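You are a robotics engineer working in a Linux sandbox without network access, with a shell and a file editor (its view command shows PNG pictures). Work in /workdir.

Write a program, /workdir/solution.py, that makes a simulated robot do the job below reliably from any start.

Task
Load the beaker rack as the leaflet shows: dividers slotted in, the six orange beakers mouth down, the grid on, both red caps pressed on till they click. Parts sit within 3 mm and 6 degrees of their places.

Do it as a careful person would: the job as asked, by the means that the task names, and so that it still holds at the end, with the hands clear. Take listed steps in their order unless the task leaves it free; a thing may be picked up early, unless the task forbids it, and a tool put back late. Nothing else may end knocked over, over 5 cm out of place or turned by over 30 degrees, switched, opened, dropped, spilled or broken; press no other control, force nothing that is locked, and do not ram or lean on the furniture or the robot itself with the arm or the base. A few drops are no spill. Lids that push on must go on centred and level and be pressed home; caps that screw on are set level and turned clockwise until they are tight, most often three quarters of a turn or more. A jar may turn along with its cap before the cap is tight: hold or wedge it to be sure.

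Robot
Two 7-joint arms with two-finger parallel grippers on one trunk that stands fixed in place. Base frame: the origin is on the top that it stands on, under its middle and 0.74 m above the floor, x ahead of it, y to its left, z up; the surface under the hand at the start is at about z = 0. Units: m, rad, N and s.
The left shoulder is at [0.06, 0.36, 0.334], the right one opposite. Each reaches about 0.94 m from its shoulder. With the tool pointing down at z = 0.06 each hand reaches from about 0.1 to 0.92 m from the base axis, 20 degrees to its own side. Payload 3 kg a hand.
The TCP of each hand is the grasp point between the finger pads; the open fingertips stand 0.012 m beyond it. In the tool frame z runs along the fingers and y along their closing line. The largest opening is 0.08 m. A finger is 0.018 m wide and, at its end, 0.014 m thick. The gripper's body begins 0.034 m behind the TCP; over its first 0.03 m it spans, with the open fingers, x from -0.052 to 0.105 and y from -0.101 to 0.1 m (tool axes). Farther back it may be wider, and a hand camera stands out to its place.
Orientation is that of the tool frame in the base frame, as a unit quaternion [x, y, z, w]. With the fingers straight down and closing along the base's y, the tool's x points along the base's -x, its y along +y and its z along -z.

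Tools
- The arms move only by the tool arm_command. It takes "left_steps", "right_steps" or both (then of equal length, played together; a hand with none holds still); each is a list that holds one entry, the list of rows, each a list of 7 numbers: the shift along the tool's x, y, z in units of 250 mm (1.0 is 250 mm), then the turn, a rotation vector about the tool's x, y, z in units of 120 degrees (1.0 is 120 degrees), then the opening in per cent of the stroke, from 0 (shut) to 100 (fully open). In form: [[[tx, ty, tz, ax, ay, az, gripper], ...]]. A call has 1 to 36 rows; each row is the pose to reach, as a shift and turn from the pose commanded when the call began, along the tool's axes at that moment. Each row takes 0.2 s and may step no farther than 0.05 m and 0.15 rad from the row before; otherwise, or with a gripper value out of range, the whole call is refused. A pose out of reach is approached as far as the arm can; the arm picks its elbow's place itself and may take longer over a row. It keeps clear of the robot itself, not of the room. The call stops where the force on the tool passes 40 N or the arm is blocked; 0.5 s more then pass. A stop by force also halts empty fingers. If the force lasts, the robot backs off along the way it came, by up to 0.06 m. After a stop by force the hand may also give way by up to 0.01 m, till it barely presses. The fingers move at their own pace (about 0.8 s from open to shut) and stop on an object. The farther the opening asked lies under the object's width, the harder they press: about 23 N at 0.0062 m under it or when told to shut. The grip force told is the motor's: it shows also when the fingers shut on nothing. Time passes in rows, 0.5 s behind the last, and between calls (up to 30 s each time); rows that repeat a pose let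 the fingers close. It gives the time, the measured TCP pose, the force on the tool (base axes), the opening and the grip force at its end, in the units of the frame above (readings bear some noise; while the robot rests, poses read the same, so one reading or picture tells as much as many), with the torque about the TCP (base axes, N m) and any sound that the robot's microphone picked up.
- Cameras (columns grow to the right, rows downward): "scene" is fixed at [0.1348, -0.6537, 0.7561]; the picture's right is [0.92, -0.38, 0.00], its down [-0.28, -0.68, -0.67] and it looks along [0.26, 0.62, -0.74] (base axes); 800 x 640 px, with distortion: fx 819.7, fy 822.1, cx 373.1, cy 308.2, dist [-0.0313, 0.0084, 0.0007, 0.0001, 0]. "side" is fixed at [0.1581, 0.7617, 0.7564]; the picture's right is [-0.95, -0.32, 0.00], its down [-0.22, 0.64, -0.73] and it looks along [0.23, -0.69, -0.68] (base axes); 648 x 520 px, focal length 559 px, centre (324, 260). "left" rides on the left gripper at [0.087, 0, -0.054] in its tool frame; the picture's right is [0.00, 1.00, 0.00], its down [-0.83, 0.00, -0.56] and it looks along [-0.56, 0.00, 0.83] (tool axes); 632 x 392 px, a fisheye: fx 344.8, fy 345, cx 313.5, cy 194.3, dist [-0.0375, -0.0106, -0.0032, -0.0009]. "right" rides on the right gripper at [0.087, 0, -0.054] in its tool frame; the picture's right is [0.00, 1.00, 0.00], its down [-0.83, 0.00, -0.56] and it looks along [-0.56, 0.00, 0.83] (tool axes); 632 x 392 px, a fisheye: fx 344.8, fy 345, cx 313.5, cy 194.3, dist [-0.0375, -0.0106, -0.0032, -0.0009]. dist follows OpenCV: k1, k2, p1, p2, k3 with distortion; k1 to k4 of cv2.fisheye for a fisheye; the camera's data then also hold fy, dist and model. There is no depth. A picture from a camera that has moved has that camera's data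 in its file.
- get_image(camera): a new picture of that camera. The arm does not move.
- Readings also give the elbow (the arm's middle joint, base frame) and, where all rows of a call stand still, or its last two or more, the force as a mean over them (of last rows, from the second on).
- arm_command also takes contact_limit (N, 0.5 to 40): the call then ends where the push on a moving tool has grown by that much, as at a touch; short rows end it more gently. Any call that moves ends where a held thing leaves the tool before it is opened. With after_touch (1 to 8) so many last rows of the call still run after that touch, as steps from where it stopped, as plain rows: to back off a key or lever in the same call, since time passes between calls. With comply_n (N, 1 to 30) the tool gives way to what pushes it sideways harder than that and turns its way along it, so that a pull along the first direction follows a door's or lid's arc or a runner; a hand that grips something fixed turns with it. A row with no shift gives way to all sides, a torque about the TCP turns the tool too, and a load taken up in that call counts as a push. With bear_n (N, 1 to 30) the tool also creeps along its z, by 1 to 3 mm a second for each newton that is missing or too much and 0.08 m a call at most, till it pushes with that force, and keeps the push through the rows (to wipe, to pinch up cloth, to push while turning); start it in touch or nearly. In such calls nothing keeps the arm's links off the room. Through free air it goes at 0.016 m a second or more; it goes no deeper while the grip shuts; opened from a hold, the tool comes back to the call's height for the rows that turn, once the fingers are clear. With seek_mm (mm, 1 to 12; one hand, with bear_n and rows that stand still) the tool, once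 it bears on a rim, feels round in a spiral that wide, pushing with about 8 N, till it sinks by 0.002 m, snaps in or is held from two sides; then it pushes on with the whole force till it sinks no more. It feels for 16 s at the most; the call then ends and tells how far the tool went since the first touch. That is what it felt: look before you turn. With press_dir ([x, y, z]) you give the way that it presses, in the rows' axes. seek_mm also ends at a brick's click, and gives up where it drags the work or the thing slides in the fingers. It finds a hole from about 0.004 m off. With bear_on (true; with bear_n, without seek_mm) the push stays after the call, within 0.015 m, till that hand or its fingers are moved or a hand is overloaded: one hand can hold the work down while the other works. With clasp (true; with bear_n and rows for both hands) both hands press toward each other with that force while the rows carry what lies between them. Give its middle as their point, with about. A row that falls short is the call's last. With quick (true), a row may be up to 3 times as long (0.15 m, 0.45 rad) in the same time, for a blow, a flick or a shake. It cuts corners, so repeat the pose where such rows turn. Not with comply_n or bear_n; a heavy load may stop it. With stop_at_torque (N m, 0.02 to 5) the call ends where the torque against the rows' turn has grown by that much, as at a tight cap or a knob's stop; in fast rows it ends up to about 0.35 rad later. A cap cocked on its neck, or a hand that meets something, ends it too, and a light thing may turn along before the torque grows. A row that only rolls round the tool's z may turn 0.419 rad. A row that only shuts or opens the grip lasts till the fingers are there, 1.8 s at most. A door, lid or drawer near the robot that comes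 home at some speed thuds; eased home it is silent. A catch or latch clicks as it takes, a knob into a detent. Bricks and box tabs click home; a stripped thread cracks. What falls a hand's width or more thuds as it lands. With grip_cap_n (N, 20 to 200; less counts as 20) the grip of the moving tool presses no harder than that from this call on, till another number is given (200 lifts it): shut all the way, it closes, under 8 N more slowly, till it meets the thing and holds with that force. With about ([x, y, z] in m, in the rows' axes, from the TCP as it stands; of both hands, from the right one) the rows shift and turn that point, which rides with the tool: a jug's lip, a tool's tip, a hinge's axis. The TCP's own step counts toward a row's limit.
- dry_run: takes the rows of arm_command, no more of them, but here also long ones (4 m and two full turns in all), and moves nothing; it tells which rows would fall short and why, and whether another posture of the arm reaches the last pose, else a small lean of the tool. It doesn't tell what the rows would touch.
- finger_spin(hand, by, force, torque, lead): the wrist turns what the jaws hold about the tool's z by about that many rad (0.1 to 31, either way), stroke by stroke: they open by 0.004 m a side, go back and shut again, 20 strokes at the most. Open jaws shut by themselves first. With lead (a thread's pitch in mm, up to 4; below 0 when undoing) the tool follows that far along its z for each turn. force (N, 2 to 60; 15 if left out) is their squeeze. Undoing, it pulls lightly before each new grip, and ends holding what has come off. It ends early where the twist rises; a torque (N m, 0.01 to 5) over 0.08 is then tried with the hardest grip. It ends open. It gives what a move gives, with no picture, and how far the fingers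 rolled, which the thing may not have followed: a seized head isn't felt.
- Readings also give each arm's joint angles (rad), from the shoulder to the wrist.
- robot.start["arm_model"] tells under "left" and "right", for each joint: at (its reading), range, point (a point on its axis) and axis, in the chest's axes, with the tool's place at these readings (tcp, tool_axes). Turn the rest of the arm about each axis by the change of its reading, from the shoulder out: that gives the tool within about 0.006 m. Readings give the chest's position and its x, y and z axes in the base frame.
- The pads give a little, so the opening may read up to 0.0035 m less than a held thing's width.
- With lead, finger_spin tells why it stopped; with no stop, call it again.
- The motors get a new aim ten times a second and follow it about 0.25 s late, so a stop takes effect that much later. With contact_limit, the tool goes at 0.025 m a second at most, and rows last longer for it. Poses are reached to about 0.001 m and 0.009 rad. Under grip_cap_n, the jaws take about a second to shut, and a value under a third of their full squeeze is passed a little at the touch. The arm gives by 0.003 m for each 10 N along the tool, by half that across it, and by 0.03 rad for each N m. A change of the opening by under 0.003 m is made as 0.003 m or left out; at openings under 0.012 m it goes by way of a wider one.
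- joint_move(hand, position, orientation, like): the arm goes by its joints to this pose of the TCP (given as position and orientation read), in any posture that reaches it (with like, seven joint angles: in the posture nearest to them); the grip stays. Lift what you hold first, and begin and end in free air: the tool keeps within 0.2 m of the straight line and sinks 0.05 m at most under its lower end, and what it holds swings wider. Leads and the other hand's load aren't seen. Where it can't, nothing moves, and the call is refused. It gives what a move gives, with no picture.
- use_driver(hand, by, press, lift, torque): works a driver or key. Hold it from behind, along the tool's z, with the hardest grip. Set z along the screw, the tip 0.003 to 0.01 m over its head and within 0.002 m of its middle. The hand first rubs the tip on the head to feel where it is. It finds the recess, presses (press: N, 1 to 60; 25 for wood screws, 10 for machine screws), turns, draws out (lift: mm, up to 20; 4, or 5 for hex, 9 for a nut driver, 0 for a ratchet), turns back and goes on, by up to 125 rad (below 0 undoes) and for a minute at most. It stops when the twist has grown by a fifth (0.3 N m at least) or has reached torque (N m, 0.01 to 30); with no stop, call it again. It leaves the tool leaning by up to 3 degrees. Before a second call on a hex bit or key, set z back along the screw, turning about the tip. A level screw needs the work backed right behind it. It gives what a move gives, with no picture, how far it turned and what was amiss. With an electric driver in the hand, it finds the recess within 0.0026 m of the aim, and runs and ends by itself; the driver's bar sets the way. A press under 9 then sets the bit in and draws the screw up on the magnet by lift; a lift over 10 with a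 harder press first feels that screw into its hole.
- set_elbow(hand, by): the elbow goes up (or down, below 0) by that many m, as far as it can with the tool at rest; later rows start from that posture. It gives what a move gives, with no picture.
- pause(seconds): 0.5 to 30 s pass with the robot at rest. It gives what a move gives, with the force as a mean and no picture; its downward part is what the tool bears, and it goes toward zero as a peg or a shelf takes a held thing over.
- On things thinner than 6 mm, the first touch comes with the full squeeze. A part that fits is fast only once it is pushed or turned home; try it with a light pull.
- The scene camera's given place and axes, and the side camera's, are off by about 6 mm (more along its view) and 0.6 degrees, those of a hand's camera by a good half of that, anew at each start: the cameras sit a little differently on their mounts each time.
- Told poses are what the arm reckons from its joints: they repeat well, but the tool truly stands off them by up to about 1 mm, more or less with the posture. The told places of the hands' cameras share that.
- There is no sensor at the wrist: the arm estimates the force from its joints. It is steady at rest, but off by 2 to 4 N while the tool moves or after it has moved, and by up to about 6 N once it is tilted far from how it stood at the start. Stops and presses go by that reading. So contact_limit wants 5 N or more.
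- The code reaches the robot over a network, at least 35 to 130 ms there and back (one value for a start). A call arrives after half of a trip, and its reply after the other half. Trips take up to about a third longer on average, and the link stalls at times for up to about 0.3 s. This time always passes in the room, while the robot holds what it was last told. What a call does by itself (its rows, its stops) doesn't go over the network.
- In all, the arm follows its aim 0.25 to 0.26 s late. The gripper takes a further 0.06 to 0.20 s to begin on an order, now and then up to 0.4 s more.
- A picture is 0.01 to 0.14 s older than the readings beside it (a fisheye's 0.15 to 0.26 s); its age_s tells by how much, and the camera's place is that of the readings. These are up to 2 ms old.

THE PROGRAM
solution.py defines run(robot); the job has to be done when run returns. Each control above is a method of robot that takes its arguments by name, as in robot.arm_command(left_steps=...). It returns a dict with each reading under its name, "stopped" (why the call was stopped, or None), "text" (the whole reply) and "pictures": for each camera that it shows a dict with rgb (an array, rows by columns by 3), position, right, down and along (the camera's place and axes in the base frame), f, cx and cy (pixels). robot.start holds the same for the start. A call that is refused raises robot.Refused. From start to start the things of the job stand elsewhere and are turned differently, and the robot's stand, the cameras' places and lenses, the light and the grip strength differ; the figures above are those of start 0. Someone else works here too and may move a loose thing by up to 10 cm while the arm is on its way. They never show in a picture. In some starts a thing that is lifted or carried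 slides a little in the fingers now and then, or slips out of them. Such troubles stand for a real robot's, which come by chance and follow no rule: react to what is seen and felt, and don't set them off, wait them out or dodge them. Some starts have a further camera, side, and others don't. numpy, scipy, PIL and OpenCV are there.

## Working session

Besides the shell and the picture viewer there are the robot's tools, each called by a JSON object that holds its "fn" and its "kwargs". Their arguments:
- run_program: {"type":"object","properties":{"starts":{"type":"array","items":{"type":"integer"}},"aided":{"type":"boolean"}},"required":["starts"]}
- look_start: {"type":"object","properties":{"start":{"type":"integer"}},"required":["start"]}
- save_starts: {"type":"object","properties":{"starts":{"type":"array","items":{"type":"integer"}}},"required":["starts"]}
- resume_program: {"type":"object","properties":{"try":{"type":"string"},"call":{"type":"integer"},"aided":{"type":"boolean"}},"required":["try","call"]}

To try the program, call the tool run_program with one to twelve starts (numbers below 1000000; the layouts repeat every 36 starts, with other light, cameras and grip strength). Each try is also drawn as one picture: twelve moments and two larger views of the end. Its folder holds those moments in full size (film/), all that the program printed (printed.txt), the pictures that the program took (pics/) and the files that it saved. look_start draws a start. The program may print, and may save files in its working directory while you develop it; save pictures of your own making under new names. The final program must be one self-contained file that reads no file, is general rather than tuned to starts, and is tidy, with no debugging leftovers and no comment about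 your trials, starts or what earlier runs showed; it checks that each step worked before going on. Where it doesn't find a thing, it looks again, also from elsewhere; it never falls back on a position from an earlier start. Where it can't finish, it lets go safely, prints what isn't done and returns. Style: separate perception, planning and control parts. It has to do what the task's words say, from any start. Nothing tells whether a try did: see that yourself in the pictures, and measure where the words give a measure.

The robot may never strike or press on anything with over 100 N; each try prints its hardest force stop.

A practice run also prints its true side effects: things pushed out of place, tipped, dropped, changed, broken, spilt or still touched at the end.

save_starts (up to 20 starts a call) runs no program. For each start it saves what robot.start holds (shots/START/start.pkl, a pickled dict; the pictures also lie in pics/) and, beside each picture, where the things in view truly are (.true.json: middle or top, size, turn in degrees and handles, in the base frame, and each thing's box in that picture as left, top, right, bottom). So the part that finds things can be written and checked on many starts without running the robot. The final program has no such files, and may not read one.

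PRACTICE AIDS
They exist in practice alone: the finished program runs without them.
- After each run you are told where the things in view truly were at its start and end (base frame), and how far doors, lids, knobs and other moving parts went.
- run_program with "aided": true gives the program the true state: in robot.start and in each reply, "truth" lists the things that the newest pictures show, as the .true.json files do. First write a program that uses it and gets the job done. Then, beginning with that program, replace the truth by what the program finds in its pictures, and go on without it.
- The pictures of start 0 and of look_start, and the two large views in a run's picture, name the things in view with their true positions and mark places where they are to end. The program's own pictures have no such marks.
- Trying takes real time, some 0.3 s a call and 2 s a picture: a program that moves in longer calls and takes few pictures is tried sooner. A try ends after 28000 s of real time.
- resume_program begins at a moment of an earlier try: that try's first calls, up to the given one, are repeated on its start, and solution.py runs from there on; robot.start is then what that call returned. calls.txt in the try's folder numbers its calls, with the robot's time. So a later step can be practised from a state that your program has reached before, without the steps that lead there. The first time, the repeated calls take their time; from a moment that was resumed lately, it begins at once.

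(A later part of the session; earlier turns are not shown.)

```bash
cd /workdir && ls && wc -l src/*.py tools/*.py && cat tools/build.sh && cat src/00_head.py src/10_geometry.py src/20_shapes.py
```

```text
lib_built.py
pics
runs
shots
solution.py
src
start0
tmp
tools
   30 src/00_head.py
  143 src/10_geometry.py
  237 src/20_shapes.py
  433 src/30_perception.py
  294 src/40_planning.py
  101 src/50_control.py
  171 src/60_job.py
   47 tools/ba0.py
   29 tools/ba1.py
   32 tools/ba2.py
   44 tools/data.py
   69 tools/devlog.py
   23 tools/dims.py
   44 tools/geo.py
   14 tools/kin.py
   23 tools/meas.py
   19 tools/montage.py
   46 tools/xlib.py
 1799 total
#!/bin/bash
# build.sh [dev] [job file]: joins src/ into solution.py
cd /workdir
JOB=${2:-src/60_job.py}
{ for f in src/[0-5]*.py; do cat $f; printf '\n\n'; done; cat $JOB; } > tmp/joined.py
grep -v '#DEV$' tmp/joined.py > lib_built.py
if [ "$1" = dev ]; then cat tmp/joined.py tools/devlog.py > solution.py; else cp lib_built.py solution.py; fi
python3 -c "import ast;ast.parse(open('solution.py').read());ast.parse(open('lib_built.py').read())"
"""Load the beaker rack as its leaflet shows.

The order is: long divider, two short dividers, six beakers mouth down, the
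grid, and two caps pressed on until they click.

The file has five parts: geometry, the shapes of the things, perception,
planning and control, followed by the job that ties them together.
Poses are 4 x 4 matrices in the base frame; units are m, rad, N and s.
"""
import itertools
import math
from dataclasses import dataclass, field
from functools import cached_property

import cv2
import numpy as np
from scipy import ndimage
from scipy.optimize import least_squares
from scipy.spatial.transform import Rotation

DEGREE = math.pi / 180
SIDES = ("right", "left")


class Setback(Exception):
    """A step did not work; it may be tried again."""


class GiveUp(Exception):
    """The job cannot be finished."""
# =============================================================================
# Geometry
# =============================================================================

X, Y, Z = np.eye(3)


def pose(position=(0, 0, 0), rotation=None):
    matrix = np.eye(4)
    matrix[:3, 3] = position
    if rotation is not None:
        matrix[:3, :3] = rotation
    return matrix


def shift(x=0.0, y=0.0, z=0.0):
    return pose((x, y, z))


def turn(axis, angle):
    return pose(rotation=Rotation.from_rotvec(np.asarray(axis) * angle).as_matrix())


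def twist(vector):
    """The pose of a shift and a rotation vector."""
    return pose(vector[:3], Rotation.from_rotvec(vector[3:]).as_matrix())


def untwist(matrix):
    return np.r_[matrix[:3, 3], Rotation.from_matrix(matrix[:3, :3]).as_rotvec()]


def inverse(matrix):
    return pose(-matrix[:3, :3].T @ matrix[:3, 3], matrix[:3, :3].T)


def apply(matrix, points):
    return np.asarray(points) @ matrix[:3, :3].T + matrix[:3, 3]


def unit(vectors):
    return vectors / (np.linalg.norm(vectors, axis=-1, keepdims=True) + 1e-12)


def wrap(angle, period=2 * math.pi):
    return (angle + period / 2) % period - period / 2


def heading(matrix):
    """The turn of a pose about the vertical, read from its y axis."""
    return math.atan2(-matrix[0, 1], matrix[1, 1])


def lean(matrix):
    """The angle between a pose's z axis and the vertical."""
    return math.acos(np.clip(matrix[2, 2], -1, 1))


def gap(first, second):
    """The distance and the angle between two poses."""
    step = untwist(inverse(first) @ second)
    return np.linalg.norm(step[:3]), np.linalg.norm(step[3:])


def downward(yaw=0.0, pitch=0.0):
    """A tool orientation with the fingers down.

    At yaw 0 the camera is on the robot's side of the hand; a positive pitch
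    lifts the camera and makes it look more steeply down.
    """
    return turn(Z, yaw) @ turn(Y, pitch + math.pi)


@dataclass
class Solid:
    """A box whose upright edges are rounded by `corner`, grown by `pad`."""

    frame: np.ndarray
    half: np.ndarray
    corner: float = 0.0
    pad: float = 0.0

    @classmethod
    def box(cls, x, y, z, corner=0.0):
        limits = np.array([x, y, z], float)
        return cls(pose(limits.mean(1)), np.abs(np.diff(limits))[:, 0] / 2, corner)

    @classmethod
    def cylinder(cls, radius, z, x=0.0, y=0.0):
        return cls.box((x - radius, x + radius), (y - radius, y + radius), z, radius)

    @classmethod
    def ball(cls, centre, radius):
        return cls(pose(centre), np.zeros(3), pad=radius)

    def moved(self, matrix):
        return Solid(matrix @ self.frame, self.half, self.corner, self.pad)

    def grown(self, margin):
        return Solid(self.frame, self.half, self.corner, self.pad + margin)

    def distance(self, points):
        beyond = np.abs((points - self.frame[:3, 3]) @ self.frame[:3, :3]) - self.half
        x, y, z = beyond[..., 0] + self.corner, beyond[..., 1] + self.corner, beyond[..., 2]
        flat = self._outside(x, y) - self.corner
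        return self._outside(flat, z) - self.pad

    @staticmethod
    def _outside(a, b):
        return np.hypot(np.maximum(a, 0), np.maximum(b, 0)) + np.minimum(np.maximum(a, b), 0)

    def hides(self, eye, points, slack=0.0015):
        """Which of the points lie behind this solid, seen from the eye."""
        local = inverse(self.frame)
        start = apply(local, eye)
        ray = apply(local, points) - start
        length = np.linalg.norm(ray, axis=1)
        ray = ray / length[:, None] + 1e-9
        half = self.half + self.pad
        first, second = (-half - start) / ray, (half - start) / ray
        enter = np.maximum(np.minimum(first, second).max(1), 0)
        leave = np.minimum(np.maximum(first, second).min(1), length - slack)
        if self.corner:
            square = (ray[:, :2] ** 2).sum(1)
            nearest = -(ray[:, :2] @ start[:2]) / square
            room = half[0] ** 2 - ((start[:2] + nearest[:, None] * ray[:, :2]) ** 2).sum(1)
            chord = np.sqrt(np.maximum(room, 0) / square)
            enter, leave = np.maximum(enter, nearest - chord), np.minimum(leave, nearest + chord)
        return leave - enter > 1e-4

    def skin(self, spacing):
        """Points spread over the surface."""
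        axes = [np.linspace(-h, h, math.ceil(2 * h / spacing) + 1) for h in self.half]
        points = np.stack(np.meshgrid(*axes), -1).reshape(-1, 3)
        points = points[(np.abs(points) >= self.half - 1e-9).any(1)]
        if self.corner:
            radius = np.linalg.norm(points[:, :2], axis=1, keepdims=True)
            points[:, :2] *= np.minimum(1, self.corner / (radius + 1e-9))
        return apply(self.frame, points)


def placed(solids, matrix):
    return [solid.moved(matrix) for solid in solids]
# =============================================================================
# Shapes: the hand, and the parts with their origin in the middle of their foot
# =============================================================================

STROKE = 0.08
CAMERA_MOUNT = pose((0.0867, 0, -0.0535),
                    Rotation.from_matrix([[0, -0.8268, -0.5625], [1, 0, 0], [0, -0.5625, 0.8268]]).as_matrix())
BODY_SOLIDS = [
    Solid.box((-0.023, 0.023), (-0.102, 0.102), (-0.06, -0.034)),
    Solid.box((-0.032, 0.032), (-0.104, 0.104), (-0.115, -0.06)),
    Solid.box((-0.053, -0.023), (-0.02, 0.02), (-0.085, -0.043)),
    Solid.box((0.023, 0.075), (-0.008, 0.008), (-0.1, -0.066)),
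    Solid.box((0.07, 0.111), (-0.018, 0.018), (-0.084, -0.046)),
]
BODY_SKIN = np.vstack([solid.skin(spacing) for solid, spacing
                       in zip(BODY_SOLIDS, (0.009, 0.03, 0.012, 0.02, 0.012))])


def finger_solids(opening):
    segments = ((0, 0.014, 0.009, (-0.008, 0.012)),
                (0.007, 0.020, 0.0105, (-0.022, -0.008)),
                (0.012, 0.027, 0.0115, (-0.036, -0.022)))
    return [Solid.box((-half, half), (sign * (opening / 2 + near), sign * (opening / 2 + far)), z)
            for sign in (1, -1) for near, far, half, z in segments]


def hand_solids(opening):
    return BODY_SOLIDS + finger_solids(opening)


def hand_skin(opening):
    return np.vstack([BODY_SKIN] + [solid.skin(0.008) for solid in finger_solids(opening)])


def fixed_solids(shoulders):
    """The robot's own post and arm bases."""
    solids = [Solid.cylinder(0.06, (0, 0.13), -0.01), Solid.cylinder(0.03, (0, 1.2), -0.05)]
    for x, y, z in shoulders:
        solids += [Solid.cylinder(0.065, (0, z), x, y), Solid.cylinder(0.08, (0, 0.14), x, y),
                   Solid.box((x - 0.16, x + 0.02), (y - 0.1, y + 0.1), (0, 0.09))]
    return solids


def rectangle(half_x, half_y, x=0.0, y=0.0):
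    return np.array([[1, -1], [1, 1], [-1, 1], [-1, -1]]) * (half_x, half_y) + (x, y)


def circle(radius, x=0.0, corners=40):
    angles = np.arange(corners) * 2 * math.pi / corners
    return radius * np.c_[np.cos(angles), np.sin(angles)] + (x, 0)


def loft(layers, spacing, foot=True):
    """Samples on the edges of a body through (polygon, height) layers; a hole runs clockwise.

    Each sample holds a point and the normals of the two faces that meet there.
    """
    rings = np.array([np.c_[polygon, np.full(len(polygon), z)] for polygon, z in layers])
    onward = np.roll(rings, -1, 1)
    walls = unit(np.cross((onward - rings)[:-1], np.diff(rings, axis=0)))
    flat = np.broadcast_to(Z, rings[:1].shape)
    faces = np.concatenate([-flat, walls, flat])
    before = np.roll(walls, 1, 1)
    level = np.stack([rings, onward, faces[1:], faces[:-1]], 2)[0 if foot else 1:]
    upright = np.stack([rings[:-1], rings[1:], before, walls], 2)
    upright = upright[np.cross(before, walls)[..., 2] > 0] if foot else upright[:0, 0]
    samples = []
    for first, last, *normals in np.concatenate([level.reshape(-1, 4, 3), upright]):
        count = max(1, round(np.linalg.norm(last - first) / spacing))
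        samples += [(first + (last - first) * (k + 0.5) / count, *normals) for k in range(count)]
    return np.array(samples)


def prism(polygon, z, spacing, foot=True):
    return loft([(polygon, z[0]), (polygon, z[1])], spacing, foot)


def lathe(profile, spacing, x=0.0):
    return loft([(circle(radius, x), z) for radius, z in profile], spacing)


def moved_edges(edges, matrix):
    edges = edges @ matrix[:3, :3].T
    edges[:, 0] += matrix[:3, 3]
    return edges


@dataclass(eq=False)
class Shape:
    """What a kind of thing looks like and what room it takes."""

    name: str
    solids: list
    edges: np.ndarray
    colour: str
    levels: tuple               # heights at which its sections tell it from other things
    contrast: tuple = None      # weights of red, green and blue that make it brighter than its ground
    creased: bool = True        # whether the edges of its top show against its own sides
    symmetry: float = math.pi   # the turn about its z axis that leaves it as it is; 0 if any does
    lattice: float = 0.0015     # how deep one can look into its solids


RACK_RIM = 0.0498
RACK_FLOOR = 0.0048
PIN_X = 0.113
POST_TOP = 0.0875
PIN_TOP = 0.108
CROSS_X = 0.034
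CELL_X, CELL_Y = 0.068, 0.034
DIVIDER_HEIGHT = 0.056
DIVIDER_THICKNESS = 0.004
BEAKER_HEIGHT = 0.08
GRID_PLATE = 0.005
GRID_HEIGHT = 0.028
CAP_HEIGHT = 0.02
STAND_TOP = 0.008
STAND_SLOTS = (-0.052, 0, 0.052)


def rack_shape():
    outer, inner = (0.1049, 0.0708), (0.1001, 0.0661)
    edges = [prism(rectangle(*outer), (0.0007, RACK_RIM), 0.004),
             prism(rectangle(*inner)[::-1], (0, RACK_RIM), 0.004, foot=False)]
    for column, row in itertools.product(np.arange(-7.5, 8), np.arange(-4.5, 5)):
        hole = rectangle(0.003, 0.003, 0.012135 * column, 0.0126 * row)
        edges.append(prism(hole[::-1], (0, RACK_FLOOR), 0.01, foot=False))
    solids = [Solid.box((-outer[0], outer[0]), (-outer[1], outer[1]), (0, RACK_FLOOR))]
    for sign in (1, -1):
        edges += [prism(rectangle(0.0079, 0.0107, sign * PIN_X), (0.0007, POST_TOP), 0.004)]
        solids += [Solid.box((sign * inner[0], sign * outer[0]), (-outer[1], outer[1]), (0, RACK_RIM)),
                   Solid.box((-outer[0], outer[0]), (sign * inner[1], sign * outer[1]), (0, RACK_RIM)),
                   Solid.box((sign * 0.1051, sign * 0.1209), (-0.0107, 0.0107), (0, POST_TOP)),
                   Solid.cylinder(0.004, (POST_TOP, PIN_TOP), sign * PIN_X)]
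    return Shape("rack", solids, np.vstack(edges), "blue", (0.003, 0.048), (-0.5, 0, 1))


def divider_shape(name, half, windows, top_notches=(), foot_notches=()):
    height, thick = DIVIDER_HEIGHT, DIVIDER_THICKNESS / 2
    outline = [(-half, 0.004), (0.002 - half, 0)]
    for x in foot_notches:
        outline += [(x - 0.0025, 0), (x - 0.0025, height / 2), (x + 0.0025, height / 2), (x + 0.0025, 0)]
    outline += [(half - 0.002, 0), (half, 0.004), (half, height)]
    for x in top_notches:
        outline += [(x + 0.0025, height), (x + 0.0025, height / 2), (x - 0.0025, height / 2), (x - 0.0025, height)]
    outline += [(-half, height)]
    edges = [prism(np.array(outline), (-thick, thick), 0.004)]
    edges += [prism(rectangle(0.0035, 0.014, x, height / 2)[::-1], (-thick, thick), 0.007)
              for x in sorted({sign * x for x in windows for sign in (1, -1)})]
    solids = [Solid.box((-half, half), (-thick, thick), (0, height))]
    return Shape(name, solids, moved_edges(np.vstack(edges), turn(X, math.pi / 2)), "pale", (0.054,), lattice=0.008)


def grid_shape():
    bar, spine, plate = 0.0024, 0.011, (0, GRID_PLATE)
    columns, rows = np.linspace(-0.0891, 0.0891, 6), (0.026, 0.0432)
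    quarter = [(0.125, spine), (columns[-1] + bar, spine), (columns[-1] + bar, rows[1] + bar)]
    half = np.vstack([quarter, np.array(quarter)[::-1] * (-1, 1)])
    edges = [prism(np.vstack([half, -half]), plate, 0.004, foot=False)]
    solids = [Solid.box((-0.125, 0.125), (-spine, spine), plate),
              Solid.box((-0.03, 0.03), (-0.006, 0.006), (0, GRID_HEIGHT))]
    solids += [Solid.box((x - bar, x + bar), (-rows[1], rows[1]), plate) for x in columns]
    for sign in (1, -1):
        edges.append(prism(circle(0.0045, sign * PIN_X, 16)[::-1], plate, 0.004, foot=False))
        solids += [Solid.box((-0.091, 0.091), (sign * y - bar, sign * y + bar), plate) for y in rows]
        for near, far in ((spine, rows[0] - bar), (rows[0] + bar, rows[1] - bar)):
            for left, right in zip(columns + bar, columns[1:] - bar):
                cell = rectangle((right - left) / 2, (far - near) / 2, (left + right) / 2, sign * (near + far) / 2)
                edges.append(prism(cell[::-1], plate, 0.006, foot=False))
    return Shape("grid", solids, np.vstack(edges), "pale", (0.004,), (0.5, 0, 0.5))


def leaflet_shape():
    half, depth, foot, height = 0.21, 0.184, 0.006, 0.265
    length = math.hypot(height - foot, depth)
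    front = shift(z=foot) @ turn(Y, -math.atan2(height - foot, depth))
    board = Solid.box((0, length), (-half, half), (-0.02, 0)).moved(front)
    floor = Solid.box((-0.003, depth + 0.007), (-half, half), (0, foot))
    back = Solid.box((depth - 0.06, depth + 0.007), (-half, half), (0, 0.17))
    edges = prism(rectangle(length / 2, half, length / 2), (-0.001, 0), 0.01, foot=False)
    return Shape("leaflet", [board, floor, back], moved_edges(edges, front), "covered", (0.003,), (1, -0.5, 0.5),
                 symmetry=2 * math.pi, lattice=0.01)


RACK = rack_shape()
GRID = grid_shape()
LEAFLET = leaflet_shape()
LONG_DIVIDER = divider_shape("long divider", 0.0993, (0, 0.016, 0.051, 0.067, 0.083),
                             top_notches=(CROSS_X, -CROSS_X))
SHORT_DIVIDER = divider_shape("short divider", 0.0653, (0.018, 0.034, 0.05), foot_notches=(0,))
BEAKER = Shape("beaker", [Solid.cylinder(0.028, (0, 0.03)), Solid.cylinder(0.0262, (0.03, 0.055)),
                          Solid.cylinder(0.025, (0.055, BEAKER_HEIGHT))],
               lathe([(0.0275, 0), (0.0234, 0.0785), (0.0218, BEAKER_HEIGHT)], 0.004),
               "orange", (0.004, 0.04, 0.076), (1, -0.5, -0.5), creased=False, symmetry=0, lattice=1)
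CAP = Shape("cap", [Solid.cylinder(0.01, (0, CAP_HEIGHT))],
            lathe([(0.0097, 0), (0.0097, 0.017), (0.0075, CAP_HEIGHT)], 0.002),
            "red", (0.002, 0.018), (1, -1.5, 0), creased=False, symmetry=0, lattice=1)
STAND = Shape("divider stand", [Solid.box((-0.06, 0.06), (-0.07, 0.07), (0, STAND_TOP))],
              prism(rectangle(0.06, 0.07), (0, STAND_TOP), 0.004, foot=False), "wood", (0.008,), (1, -1, 0))


@dataclass(eq=False)
class Place:
    """Where a part belongs in the rack, and the height of its foot where it first can touch."""

    shape: Shape
    pose: np.ndarray
    mouth: float


PLACES = [Place(LONG_DIVIDER, shift(z=RACK_FLOOR), RACK_RIM)]
PLACES += [Place(SHORT_DIVIDER, shift(x, 0, RACK_FLOOR) @ turn(Z, math.pi / 2), RACK_RIM)
           for x in (CROSS_X, -CROSS_X)]
PLACES += [Place(BEAKER, shift(x, y, RACK_FLOOR), RACK_FLOOR + DIVIDER_HEIGHT)
           for x in (0, CELL_X, -CELL_X) for y in (CELL_Y, -CELL_Y)]
PLACES += [Place(GRID, shift(z=POST_TOP), PIN_TOP)]
PLACES += [Place(CAP, shift(x, 0, POST_TOP + GRID_PLATE), PIN_TOP) for x in (PIN_X, -PIN_X)]


@dataclass(eq=False)
class Thing:
    """A shape at a pose; `support` is the share of its edges that a picture showed there."""

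    shape: Shape
    pose: np.ndarray
    support: float = 0.0

    @property
    def solids(self):
        return placed(self.shape.solids, self.pose)

    @property
    def position(self):
        return self.pose[:3, 3]

    def overlaps(self, other):
        middle = self.solids[0].frame[:3, 3]
        return other.solids[0].distance(middle) < 0.01
```

```bash
cd /workdir && cat src/30_perception.py
```

```text
# =============================================================================
# Perception
# =============================================================================

TABLE_TINT = np.array([0.85, 1, 0.85])
WORKSPACE = rectangle(0.45, 0.9, 0.45, 0.15)
FAINT_EDGE = 3.0


class Camera:
    """A hand's fisheye camera: its lens, its colour cast and its place on the hand."""

    def __init__(self, picture):
        self.mount = CAMERA_MOUNT
        self.focal = np.array([picture["f"], picture["fy"]])
        self.centre = np.array([picture["cx"], picture["cy"]])
        self.distortion = np.r_[picture["dist"][::-1], 1]
        self.gains = None
        rows, columns = np.indices(picture["rgb"].shape[:2])
        flat = (np.dstack([columns, rows]) - self.centre) / self.focal
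        angles = np.linspace(0, 1.3, 200)
        angle = np.interp(np.linalg.norm(flat, axis=2), angles * np.polyval(self.distortion, angles ** 2), angles)
        self.rays = np.dstack([unit(flat) * np.sin(angle)[..., None], np.cos(angle)])

    def project(self, points):
        radius = np.hypot(points[..., 0], points[..., 1]) + 1e-12
        angle = np.minimum(np.arctan2(radius, points[..., 2]), 1.4)
        scale = angle * np.polyval(self.distortion, angle ** 2) / radius
        return points[..., :2] * scale[..., None] * self.focal + self.centre

    def balance(self, rgb):
        """The picture without its colour cast, which the first sight of the table tells."""
        rgb = rgb.astype(np.float32)
        if self.gains is None:
            hue, saturation, _ = cv2.split(cv2.cvtColor(rgb, cv2.COLOR_RGB2HSV))
            table = np.median(rgb[(hue > 62) & (hue < 170) & (saturation > 0.08)], axis=0)
            self.gains = (TABLE_TINT * table[1] / table).astype(np.float32)
        return rgb * self.gains


class View:
    """A picture from a hand's camera, with the tool's pose at that moment."""

    def __init__(self, camera, rgb, tool, opening):
        self.camera, self.tool = camera, tool
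        self.rgb = camera.balance(rgb)
        self.hand = placed([solid.grown(0.003) for solid in BODY_SOLIDS[:1]]
                           + [solid.grown(0.0015) for solid in finger_solids(opening)], tool)

    @property
    def pose(self):
        return self.tool @ self.camera.mount

    @property
    def eye(self):
        return self.pose[:3, 3]

    def project(self, points):
        return self.camera.project(apply(inverse(self.pose), points))

    @cached_property
    def gradient(self):
        smooth = cv2.GaussianBlur(self.rgb, (0, 0), 0.7)
        return [cv2.Sobel(smooth, -1, *order, ksize=3) / 8 for order in ((1, 0), (0, 1))]

    @cached_property
    def colours(self):
        smooth = cv2.GaussianBlur(self.rgb, (0, 0), 0.8)
        hue, saturation, value = cv2.split(cv2.cvtColor(smooth, cv2.COLOR_RGB2HSV))
        red, green, blue = cv2.split(smooth + 4)
        table = (green > 1.07 * red) & (green > 1.07 * blue)
        light = np.median(value[table]) if table.any() else 100
        masks = {"table": table,
                 "covered": ~table,
                 "blue": (blue > 1.25 * red) & (blue > 1.1 * green),
                 "orange": ndimage.binary_fill_holes((hue > 13) & (hue < 40) & (saturation > 0.45)),
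                 "red": ndimage.binary_fill_holes((wrap(hue + 3, 360) ** 2 < 256) & (saturation > 0.35) & (value > 25)),
                 "wood": (hue > 18) & (hue < 46) & (saturation > 0.22) & (saturation < 0.62),
                 "dark": ~table & (saturation < 0.3) & (value < 0.62 * light),
                 "pale": ~table & (saturation < 0.22) & (value > 0.62 * light)}
        return {name: mask.astype(np.float32) for name, mask in masks.items()}

    def shows(self, points, blockers=()):
        """Which points are in the picture and in front of the hand and the blockers."""
        pixels = self.project(points)
        size = np.array(self.rgb.shape[1::-1])
        shown = ((pixels > 3) & (pixels < size - 4)).all(1)
        shown &= np.linalg.norm((pixels - self.camera.centre) / self.camera.focal, axis=1) < 0.95
        for solid in [*self.hand, *blockers]:
            shown[shown] = ~solid.hides(self.eye, points[shown])
        return shown

    def clear(self, blockers):
        """The pixels that show none of the hand and the blockers."""
        rays = self.camera.rays[2::4, 2::4]
        points = apply(self.pose, rays.reshape(-1, 3))
        coarse = self.shows(points, blockers).reshape(rays.shape[:2]).astype(np.float32)
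        return cv2.resize(cv2.erode(coarse, np.ones((3, 3))), self.rgb.shape[1::-1])


def sample(image, pixels):
    """An image read between its pixels; the pixels come as rows by columns by 2."""
    return cv2.remap(image, pixels.astype(np.float32), None, cv2.INTER_LINEAR)


class Outline:
    """The edges of a thing that one view should show, and how they shift with its pose."""

    def __init__(self, thing, view, frame, blockers):
        shape, self.view = thing.shape, view
        points, first, second = shape.edges.transpose(1, 0, 2)
        sight = unit(apply(inverse(thing.pose), view.eye) - points)
        front, rear = (first * sight).sum(1) > 0, (second * sight).sum(1) > 0
        crease = front & rear & shape.creased & (np.maximum(first[:, 2], second[:, 2]) > 0.9)
        sense = np.where(np.where(crease, first[:, 2] > 0.9, front), 1, -1)
        kept = (front != rear) | crease
        along = (unit(np.cross(first, second)) * sense[:, None])[kept] @ thing.pose[:3, :3].T
        points = apply(thing.pose, points[kept])
        shown = view.shows(points, blockers)
        for solid in thing.solids:
            shown[shown] = ~solid.hides(view.eye, points[shown], shape.lattice)
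        self.points = points = points[shown]
        along = along[shown]

        self.pixels = view.project(points)
        slopes = np.stack([view.project(points + 1e-5 * axis) - self.pixels for axis in np.eye(3)], 2) / 1e-5
        tangents = unit((slopes @ along[:, :, None])[:, :, 0])
        self.normals = np.c_[-tangents[:, 1], tangents[:, 0]]
        axes = frame[:3, :3].T
        motions = [np.broadcast_to(axis, points.shape) for axis in axes]
        motions += [np.cross(axis, points - frame[:3, 3]) for axis in axes]
        self.flow = slopes @ np.stack(motions, 2)
        self.rows = (self.normals[:, None] @ self.flow)[:, 0]
        self.signed = shape.contrast is not None
        weights = np.float32(shape.contrast) if self.signed else None
        self.gradient = [image @ weights if self.signed else image for image in view.gradient]

    def strength(self, offsets):
        """How strong the edges are when shifted by the offsets (tries by samples by 2)."""
        across, down = (sample(image, self.pixels + offsets) for image in self.gradient)
        if self.signed:
            return -(across * self.normals[:, 0] + down * self.normals[:, 1])
        return np.linalg.norm(across * self.normals[:, :1] + down * self.normals[:, 1:], axis=2)

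    def score(self, steps):
        """How well the edges fit after each of the steps of the pose."""
        total = []
        for chunk in np.array_split(steps, len(steps) // 2000 + 1):
            strength = self.strength(np.einsum("nij,kj->kni", self.flow, chunk))
            total.append((strength / (np.abs(strength) + 2 * FAINT_EDGE)).sum(1))
        return np.concatenate(total)

    def match(self, window):
        """For each sample the distance to the best edge nearby, and that edge's weight."""
        offsets = np.arange(-window - 0.5, window + 0.6, 0.5)
        profile = self.strength(offsets[:, None, None] * self.normals)
        low, middle, high = profile[:-2], profile[1:-1], profile[2:]
        peaks = np.where((middle > low) & (middle >= high), middle, 0)
        best = (peaks / (1 + (offsets[1:-1, None] / window) ** 2)).argmax(0), np.arange(profile.shape[1])
        bend = np.minimum((low + high - 2 * middle)[best], -1e-6)
        distance = offsets[1:-1][best[0]] + np.clip(0.25 * (low - high)[best] / bend, -0.5, 0.5)
        strength = np.maximum(peaks[best], 0)
        return distance, strength ** 2 / (strength ** 2 + FAINT_EDGE ** 2)


@dataclass(eq=False)
class Sighting(Thing):
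    """A fitted thing, with the number of edge samples in view and the fit's information matrix."""

    count: int = 0
    information: np.ndarray = None


class Fit:
    """Moves a guessed thing until its edges lie on those of the pictures.

    `spread` says how far the guess may be off in each of the six freedoms of the
    frame, which is the thing's own unless another is given.
    """

    def __init__(self, guess, views, spread, blockers=(), frame=None):
        self.guess, self.views, self.blockers = guess, views, blockers
        self.spread = np.asarray(spread, float)
        self.frame = guess.pose if frame is None else frame

    def pose(self, offset):
        return self.frame @ twist(offset) @ inverse(self.frame) @ self.guess.pose

    def outlines(self, offset):
        thing = Thing(self.guess.shape, self.pose(offset))
        outlines = [Outline(thing, view, self.frame, self.blockers) for view in self.views]
        return [outline for outline in outlines if len(outline.pixels) > 5]

    def refine(self, offset=np.zeros(6)):
        for window in (3, 2, 1.5, 1.5):
            outlines = self.outlines(offset)
            if not outlines:
                return Sighting(self.guess.shape, self.guess.pose)
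            rows = np.vstack([outline.rows for outline in outlines])
            distance, weight = np.hstack([outline.match(window) for outline in outlines])
            step = np.zeros(6)
            for scale in (window, 1, 0.6, 0.6):
                weighted = rows.T * weight / (1 + ((distance - rows @ step) / scale) ** 2)
                information = weighted @ rows + np.diag(self.spread ** -2)
                step = np.linalg.solve(information, weighted @ distance - offset / self.spread ** 2)
            offset = offset + step
        support = np.mean((np.abs(distance - rows @ step) < 1.2) & (weight > 0.3))
        return Sighting(self.guess.shape, self.pose(offset), support, len(rows), information)

    def search(self, *freedoms):
        """Sweep through the spread of these freedoms and refine the most promising places."""
        outlines, freedoms = self.outlines(np.zeros(6)), list(freedoms)
        if not outlines:
            return Sighting(self.guess.shape, self.guess.pose)
        rows = np.vstack([outline.rows for outline in outlines])
        counts = np.percentile(np.abs(rows[:, freedoms]), 80, axis=0) * self.spread[freedoms] / 1.5 + 0.5
        counts /= max(1, np.prod(2 * counts + 1) * len(rows) / 1e7) ** (1 / len(freedoms))
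        lattice = np.meshgrid(*[np.linspace(-1, 1, 2 * math.ceil(count) + 1) for count in counts])
        steps = np.zeros((lattice[0].size, 6))
        steps[:, freedoms] = np.stack(lattice, -1).reshape(-1, len(freedoms)) * self.spread[freedoms]
        scores = sum(outline.score(steps) for outline in outlines).reshape(lattice[0].shape)
        peaks = np.flatnonzero((scores == ndimage.maximum_filter(scores, 5)) & (scores >= scores.max() * 0.6))
        peaks = peaks[np.argsort(-scores.flat[peaks])][:4]
        return max([self.refine(steps[peak]) for peak in peaks] or [self.refine()], key=lambda s: s.support)


def footprint(solids, points, z):
    """The distance of the solids from points of the table raised to that height."""
    return np.min([solid.distance(points + z * Z) for solid in solids], axis=0)


class Plan:
    """Views laid flat on level planes over a part of the table."""

    def __init__(self, views, outline, blockers=(), cell=0.003):
        self.views, self.blockers, self.cell = views, blockers, cell
        axes = [np.arange(low, high, cell) for low, high in zip(outline.min(0), outline.max(0))]
        self.points = np.dstack(np.meshgrid(*axes, [0.0], indexing="ij"))
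        corners = np.int32((outline - outline.min(0)) / cell)[:, ::-1]
        self.within = cv2.fillConvexPoly(np.zeros(self.points.shape[:2], np.uint8), corners, 1)
        self.clear = [view.clear(blockers) for view in views]

    def layers(self, colour, z):
        """For each view, where that plane has the colour, and where it is seen at all."""
        for view, clear in zip(self.views, self.clear):
            pixels = view.project(self.points + z * Z)
            yield sample(view.colours[colour] * clear, pixels), sample(clear, pixels)

    def share(self, colour, z):
        coloured, seen = np.sum(list(self.layers(colour, z)), axis=0)
        return coloured / np.maximum(seen, 1), np.minimum(seen, 1)

    def candidates(self, shape, rests, levels, least, most=12):
        """Places where the shape's sections have its colour and their borders have not.

        `rests` are the poses to try at the origin; the best places come first.
        """
        shares = [self.share(shape.colour, z) for z in levels]
        skin = apply(rests[0], np.vstack([solid.skin(0.02) for solid in shape.solids]))
        radius = np.linalg.norm(skin[:, :2], axis=1).max()
        span = np.arange(-(cells := math.ceil((radius + 0.015) / self.cell)), cells + 1) * self.cell
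        local = np.dstack(np.meshgrid(span, span, [0.0], indexing="ij"))
        scores = []
        for rest in rests:
            sums = np.zeros((4, *self.points.shape[:2]), np.float32)
            for z, (share, seen) in zip(levels, shares):
                distance = footprint(placed(shape.solids, rest), local, z)
                for k, part in enumerate((distance < 0.0005, (distance > 0.004) & (distance < 0.012))):
                    kernel = np.float32(part / max(part.sum(), 1) / len(levels))
                    sums[2 * k] += cv2.filter2D(share, -1, kernel, borderType=cv2.BORDER_CONSTANT)
                    sums[2 * k + 1] += cv2.filter2D(seen, -1, kernel, borderType=cv2.BORDER_CONSTANT)
            scores.append(sums[0] / np.maximum(sums[1], 0.6) - 0.6 * sums[2] / np.maximum(sums[3], 0.3))
        best, score = np.argmax(scores, axis=0), np.max(scores, axis=0) * self.within
        found = []
        while len(found) < most and score.max() > least:
            index = np.unravel_index(score.argmax(), score.shape)
            thing = Thing(shape, pose(self.points[index]) @ rests[best[index]], score[index])
            found.append(thing)
            score[footprint(thing.solids, self.points, levels[0]) < 0.015] = 0
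            score[np.linalg.norm(self.points - self.points[index], axis=2) < 0.8 * radius] = 0
        return found


def calibrate(camera, sightings):
    """Set the camera's place on its hand so that its (view, sighting) pairs of one thing agree."""
    before = camera.mount
    seen = [inverse(view.pose) @ sighting.pose for view, sighting in sightings]
    wander = np.diag(np.repeat([0.0002, 0.0004], 3) ** 2)
    weights = [np.linalg.cholesky(np.linalg.inv(np.linalg.inv(sighting.information) + wander)).T
               for _, sighting in sightings]

    def misfit(unknowns):
        mount, thing = before @ twist(unknowns[:6]), sightings[0][1].pose @ twist(unknowns[6:])
        errors = [weight @ untwist(inverse(view.tool @ mount @ relative) @ thing)
                  for (view, _), relative, weight in zip(sightings, seen, weights)]
        return np.concatenate(errors + [untwist(inverse(CAMERA_MOUNT) @ mount) / np.repeat([0.005, 0.015], 3)])

    result = least_squares(misfit, np.zeros(12), loss="soft_l1", f_scale=2, x_scale=0.001)
    camera.mount = before @ twist(result.x[:6])
    return sightings[0][1].pose @ twist(result.x[6:])


FIXED = 1e-4
ROUGH = (0.01, 0.01, 0.002, 0.01, 0.01, 0.06)
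NEAR = (0.004, 0.004, 0.001, 0.005, 0.005, 0.03)
GOOD_SUPPORT = 0.55


def locate(guess, views, spread, blockers=()):
    """Fit a thing that rests somewhere near its guess."""
    freedoms = (0, 1, 5) if guess.shape.symmetry else (0, 1)
    spread = [*spread[:5], spread[5] if guess.shape.symmetry else FIXED]
    return Fit(guess, views, spread, blockers).search(*freedoms)


def plain(sighting, least=GOOD_SUPPORT):
    return sighting.count >= 20 and sighting.support >= least


def turns(shape, step=5 * DEGREE):
    return [turn(Z, angle) for angle in np.arange(0, shape.symmetry or step, step)]


def find(shape, plan, most):
    """The upright things of a shape that the plan's views show, the plainest first."""
    guesses = plan.candidates(shape, turns(shape), shape.levels, 0.3, most)
    sightings = [locate(guess, plan.views, ROUGH, plan.blockers) for guess in guesses]
    found = []
    for sighting in sorted(filter(plain, sightings), key=lambda s: -s.support):
        if not any(sighting.overlaps(other) for other in found):
            found.append(sighting)
    return found


class Bench:
    """What is known to be where."""

    def __init__(self, fixed):
        self.fixed = fixed
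        self.table = WORKSPACE
        self.leaflets, self.clutter = [], []
        self.rack = self.stand = None
        self.loose = []
        self.seated = {}

    def things(self):
        seated = [Thing(place.shape, self.rack.pose @ seat) for place, seat in self.seated.items()]
        return [thing for thing in (self.rack, self.stand) if thing] + self.loose + seated

    def tall(self):
        return self.fixed + [solid for leaflet in self.leaflets for solid in leaflet.solids]

    def solids(self, *without):
        return self.tall() + [solid for thing in self.things() if thing not in without for solid in thing.solids]

    def backdrop(self):
        """The leaflets' faces, whose prints must not be taken for parts."""
        return [leaflet.solids[0].grown(0.004) for leaflet in self.leaflets]

    def wanted(self, shape):
        return sum(place.shape is shape and place not in self.seated for place in PLACES)

    def lying(self, shape):
        return [thing for thing in self.loose if thing.shape is shape]

    def plan(self, views, cell=0.003):
        return Plan(views, self.table, self.backdrop(), cell)

    def read_table(self, views):
        """Find the table's outline and the leaflets that stand on it."""
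        plan = Plan(views, WORKSPACE, cell=0.008)
        labels, _ = ndimage.label(ndimage.binary_opening(plan.share("table", 0)[0] > 0.6, iterations=2))
        top = plan.points[(labels > 0) & (np.bincount(labels.flat)[labels] * plan.cell ** 2 > 0.015)]
        if not len(top):
            raise GiveUp("the table is not in sight")
        self.table = cv2.convexHull(np.float32(top[:, :2]))[:, 0]
        plan = Plan(views, self.table, cell=0.008)
        plan.within[np.abs(plan.points[..., 0] - self.table[:, 0].max() + 0.2) > 0.1] = 0
        facing = [turn(Z, angle) for angle in np.arange(-12, 13, 3) * DEGREE]
        self.leaflets = []
        for guess in plan.candidates(LEAFLET, facing, LEAFLET.levels, 0.45, 4):
            leaflet = locate(guess, views, (0.03, 0.06, 0.003, FIXED, 0.02, 0.06))
            if plain(leaflet, 0.4) and not any(leaflet.overlaps(other) for other in self.leaflets):
                self.leaflets.append(leaflet)

    def guess_rack(self, views):
        guesses = self.plan(views, 0.005).candidates(RACK, turns(RACK), RACK.levels, 0.3, 1)
        return guesses[0] if guesses else None

    def read_dividers(self, views):
        best = []
        for guess in self.plan(views, 0.005).candidates(STAND, turns(STAND), STAND.levels, 0.25, 3):
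            for quarter in (0, math.pi / 2):
                stand = locate(Thing(STAND, guess.pose @ turn(Z, quarter)), views, (0.02, 0.02, *ROUGH[2:5], 0.14))
                dividers = self._slotted(stand, views) if plain(stand, 0.4) else []
                if len(dividers) > len(best):
                    self.stand, best = stand, dividers
        self.loose = [t for t in self.loose if t.shape not in (LONG_DIVIDER, SHORT_DIVIDER)] + best

    def _slotted(self, stand, views):
        dividers = []
        for y in STAND_SLOTS:
            long, short = (locate(Thing(shape, stand.pose @ shift(0, y, STAND_TOP)), views, NEAR)
                           for shape in (LONG_DIVIDER, SHORT_DIVIDER))
            divider = long if long.support > short.support - 0.05 else short
            dividers += [divider] if plain(divider, 0.62) else []
        return dividers

    def read(self, shape, views):
        """Bring the loose things of a shape up to date with the views."""
        found = find(shape, self.plan(views, 0.004 if shape.symmetry else 0.003), self.wanted(shape) + 3)
        found = [thing for thing in found if self.rack.solids[0].distance(thing.position) > 0.005]
        old = self.lying(shape)
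        unseen = [thing for thing in old if not any(thing.overlaps(new) for new in found)
                  and not self.exposed(thing, views)]
        self.loose = [thing for thing in self.loose if thing not in old] + (found + unseen)[:self.wanted(shape)]

    def exposed(self, thing, views):
        """Whether one of the views has most of the thing's place in sight."""
        points = np.vstack([solid.skin(0.015) for solid in thing.solids])
        return any(view.shows(points, self.solids(thing)).mean() > 0.7 for view in views)

    def replace(self, old, new):
        self.loose = [thing for thing in self.loose if thing is not old] + ([new] if new else [])


def in_hand(load, view, blockers=()):
    """Fit a held thing (its pose is in the tool frame); it can slide and swing between the pads."""
    guess = Thing(load.shape, view.tool @ load.pose)
    spread = (0.006, 0.0006, 0.008, 0.01, 0.12, 0.02)
    sighting = Fit(guess, [view], spread, blockers, view.tool).search(0, 2, 4)
    sighting.pose = inverse(view.tool) @ sighting.pose
    return sighting
```

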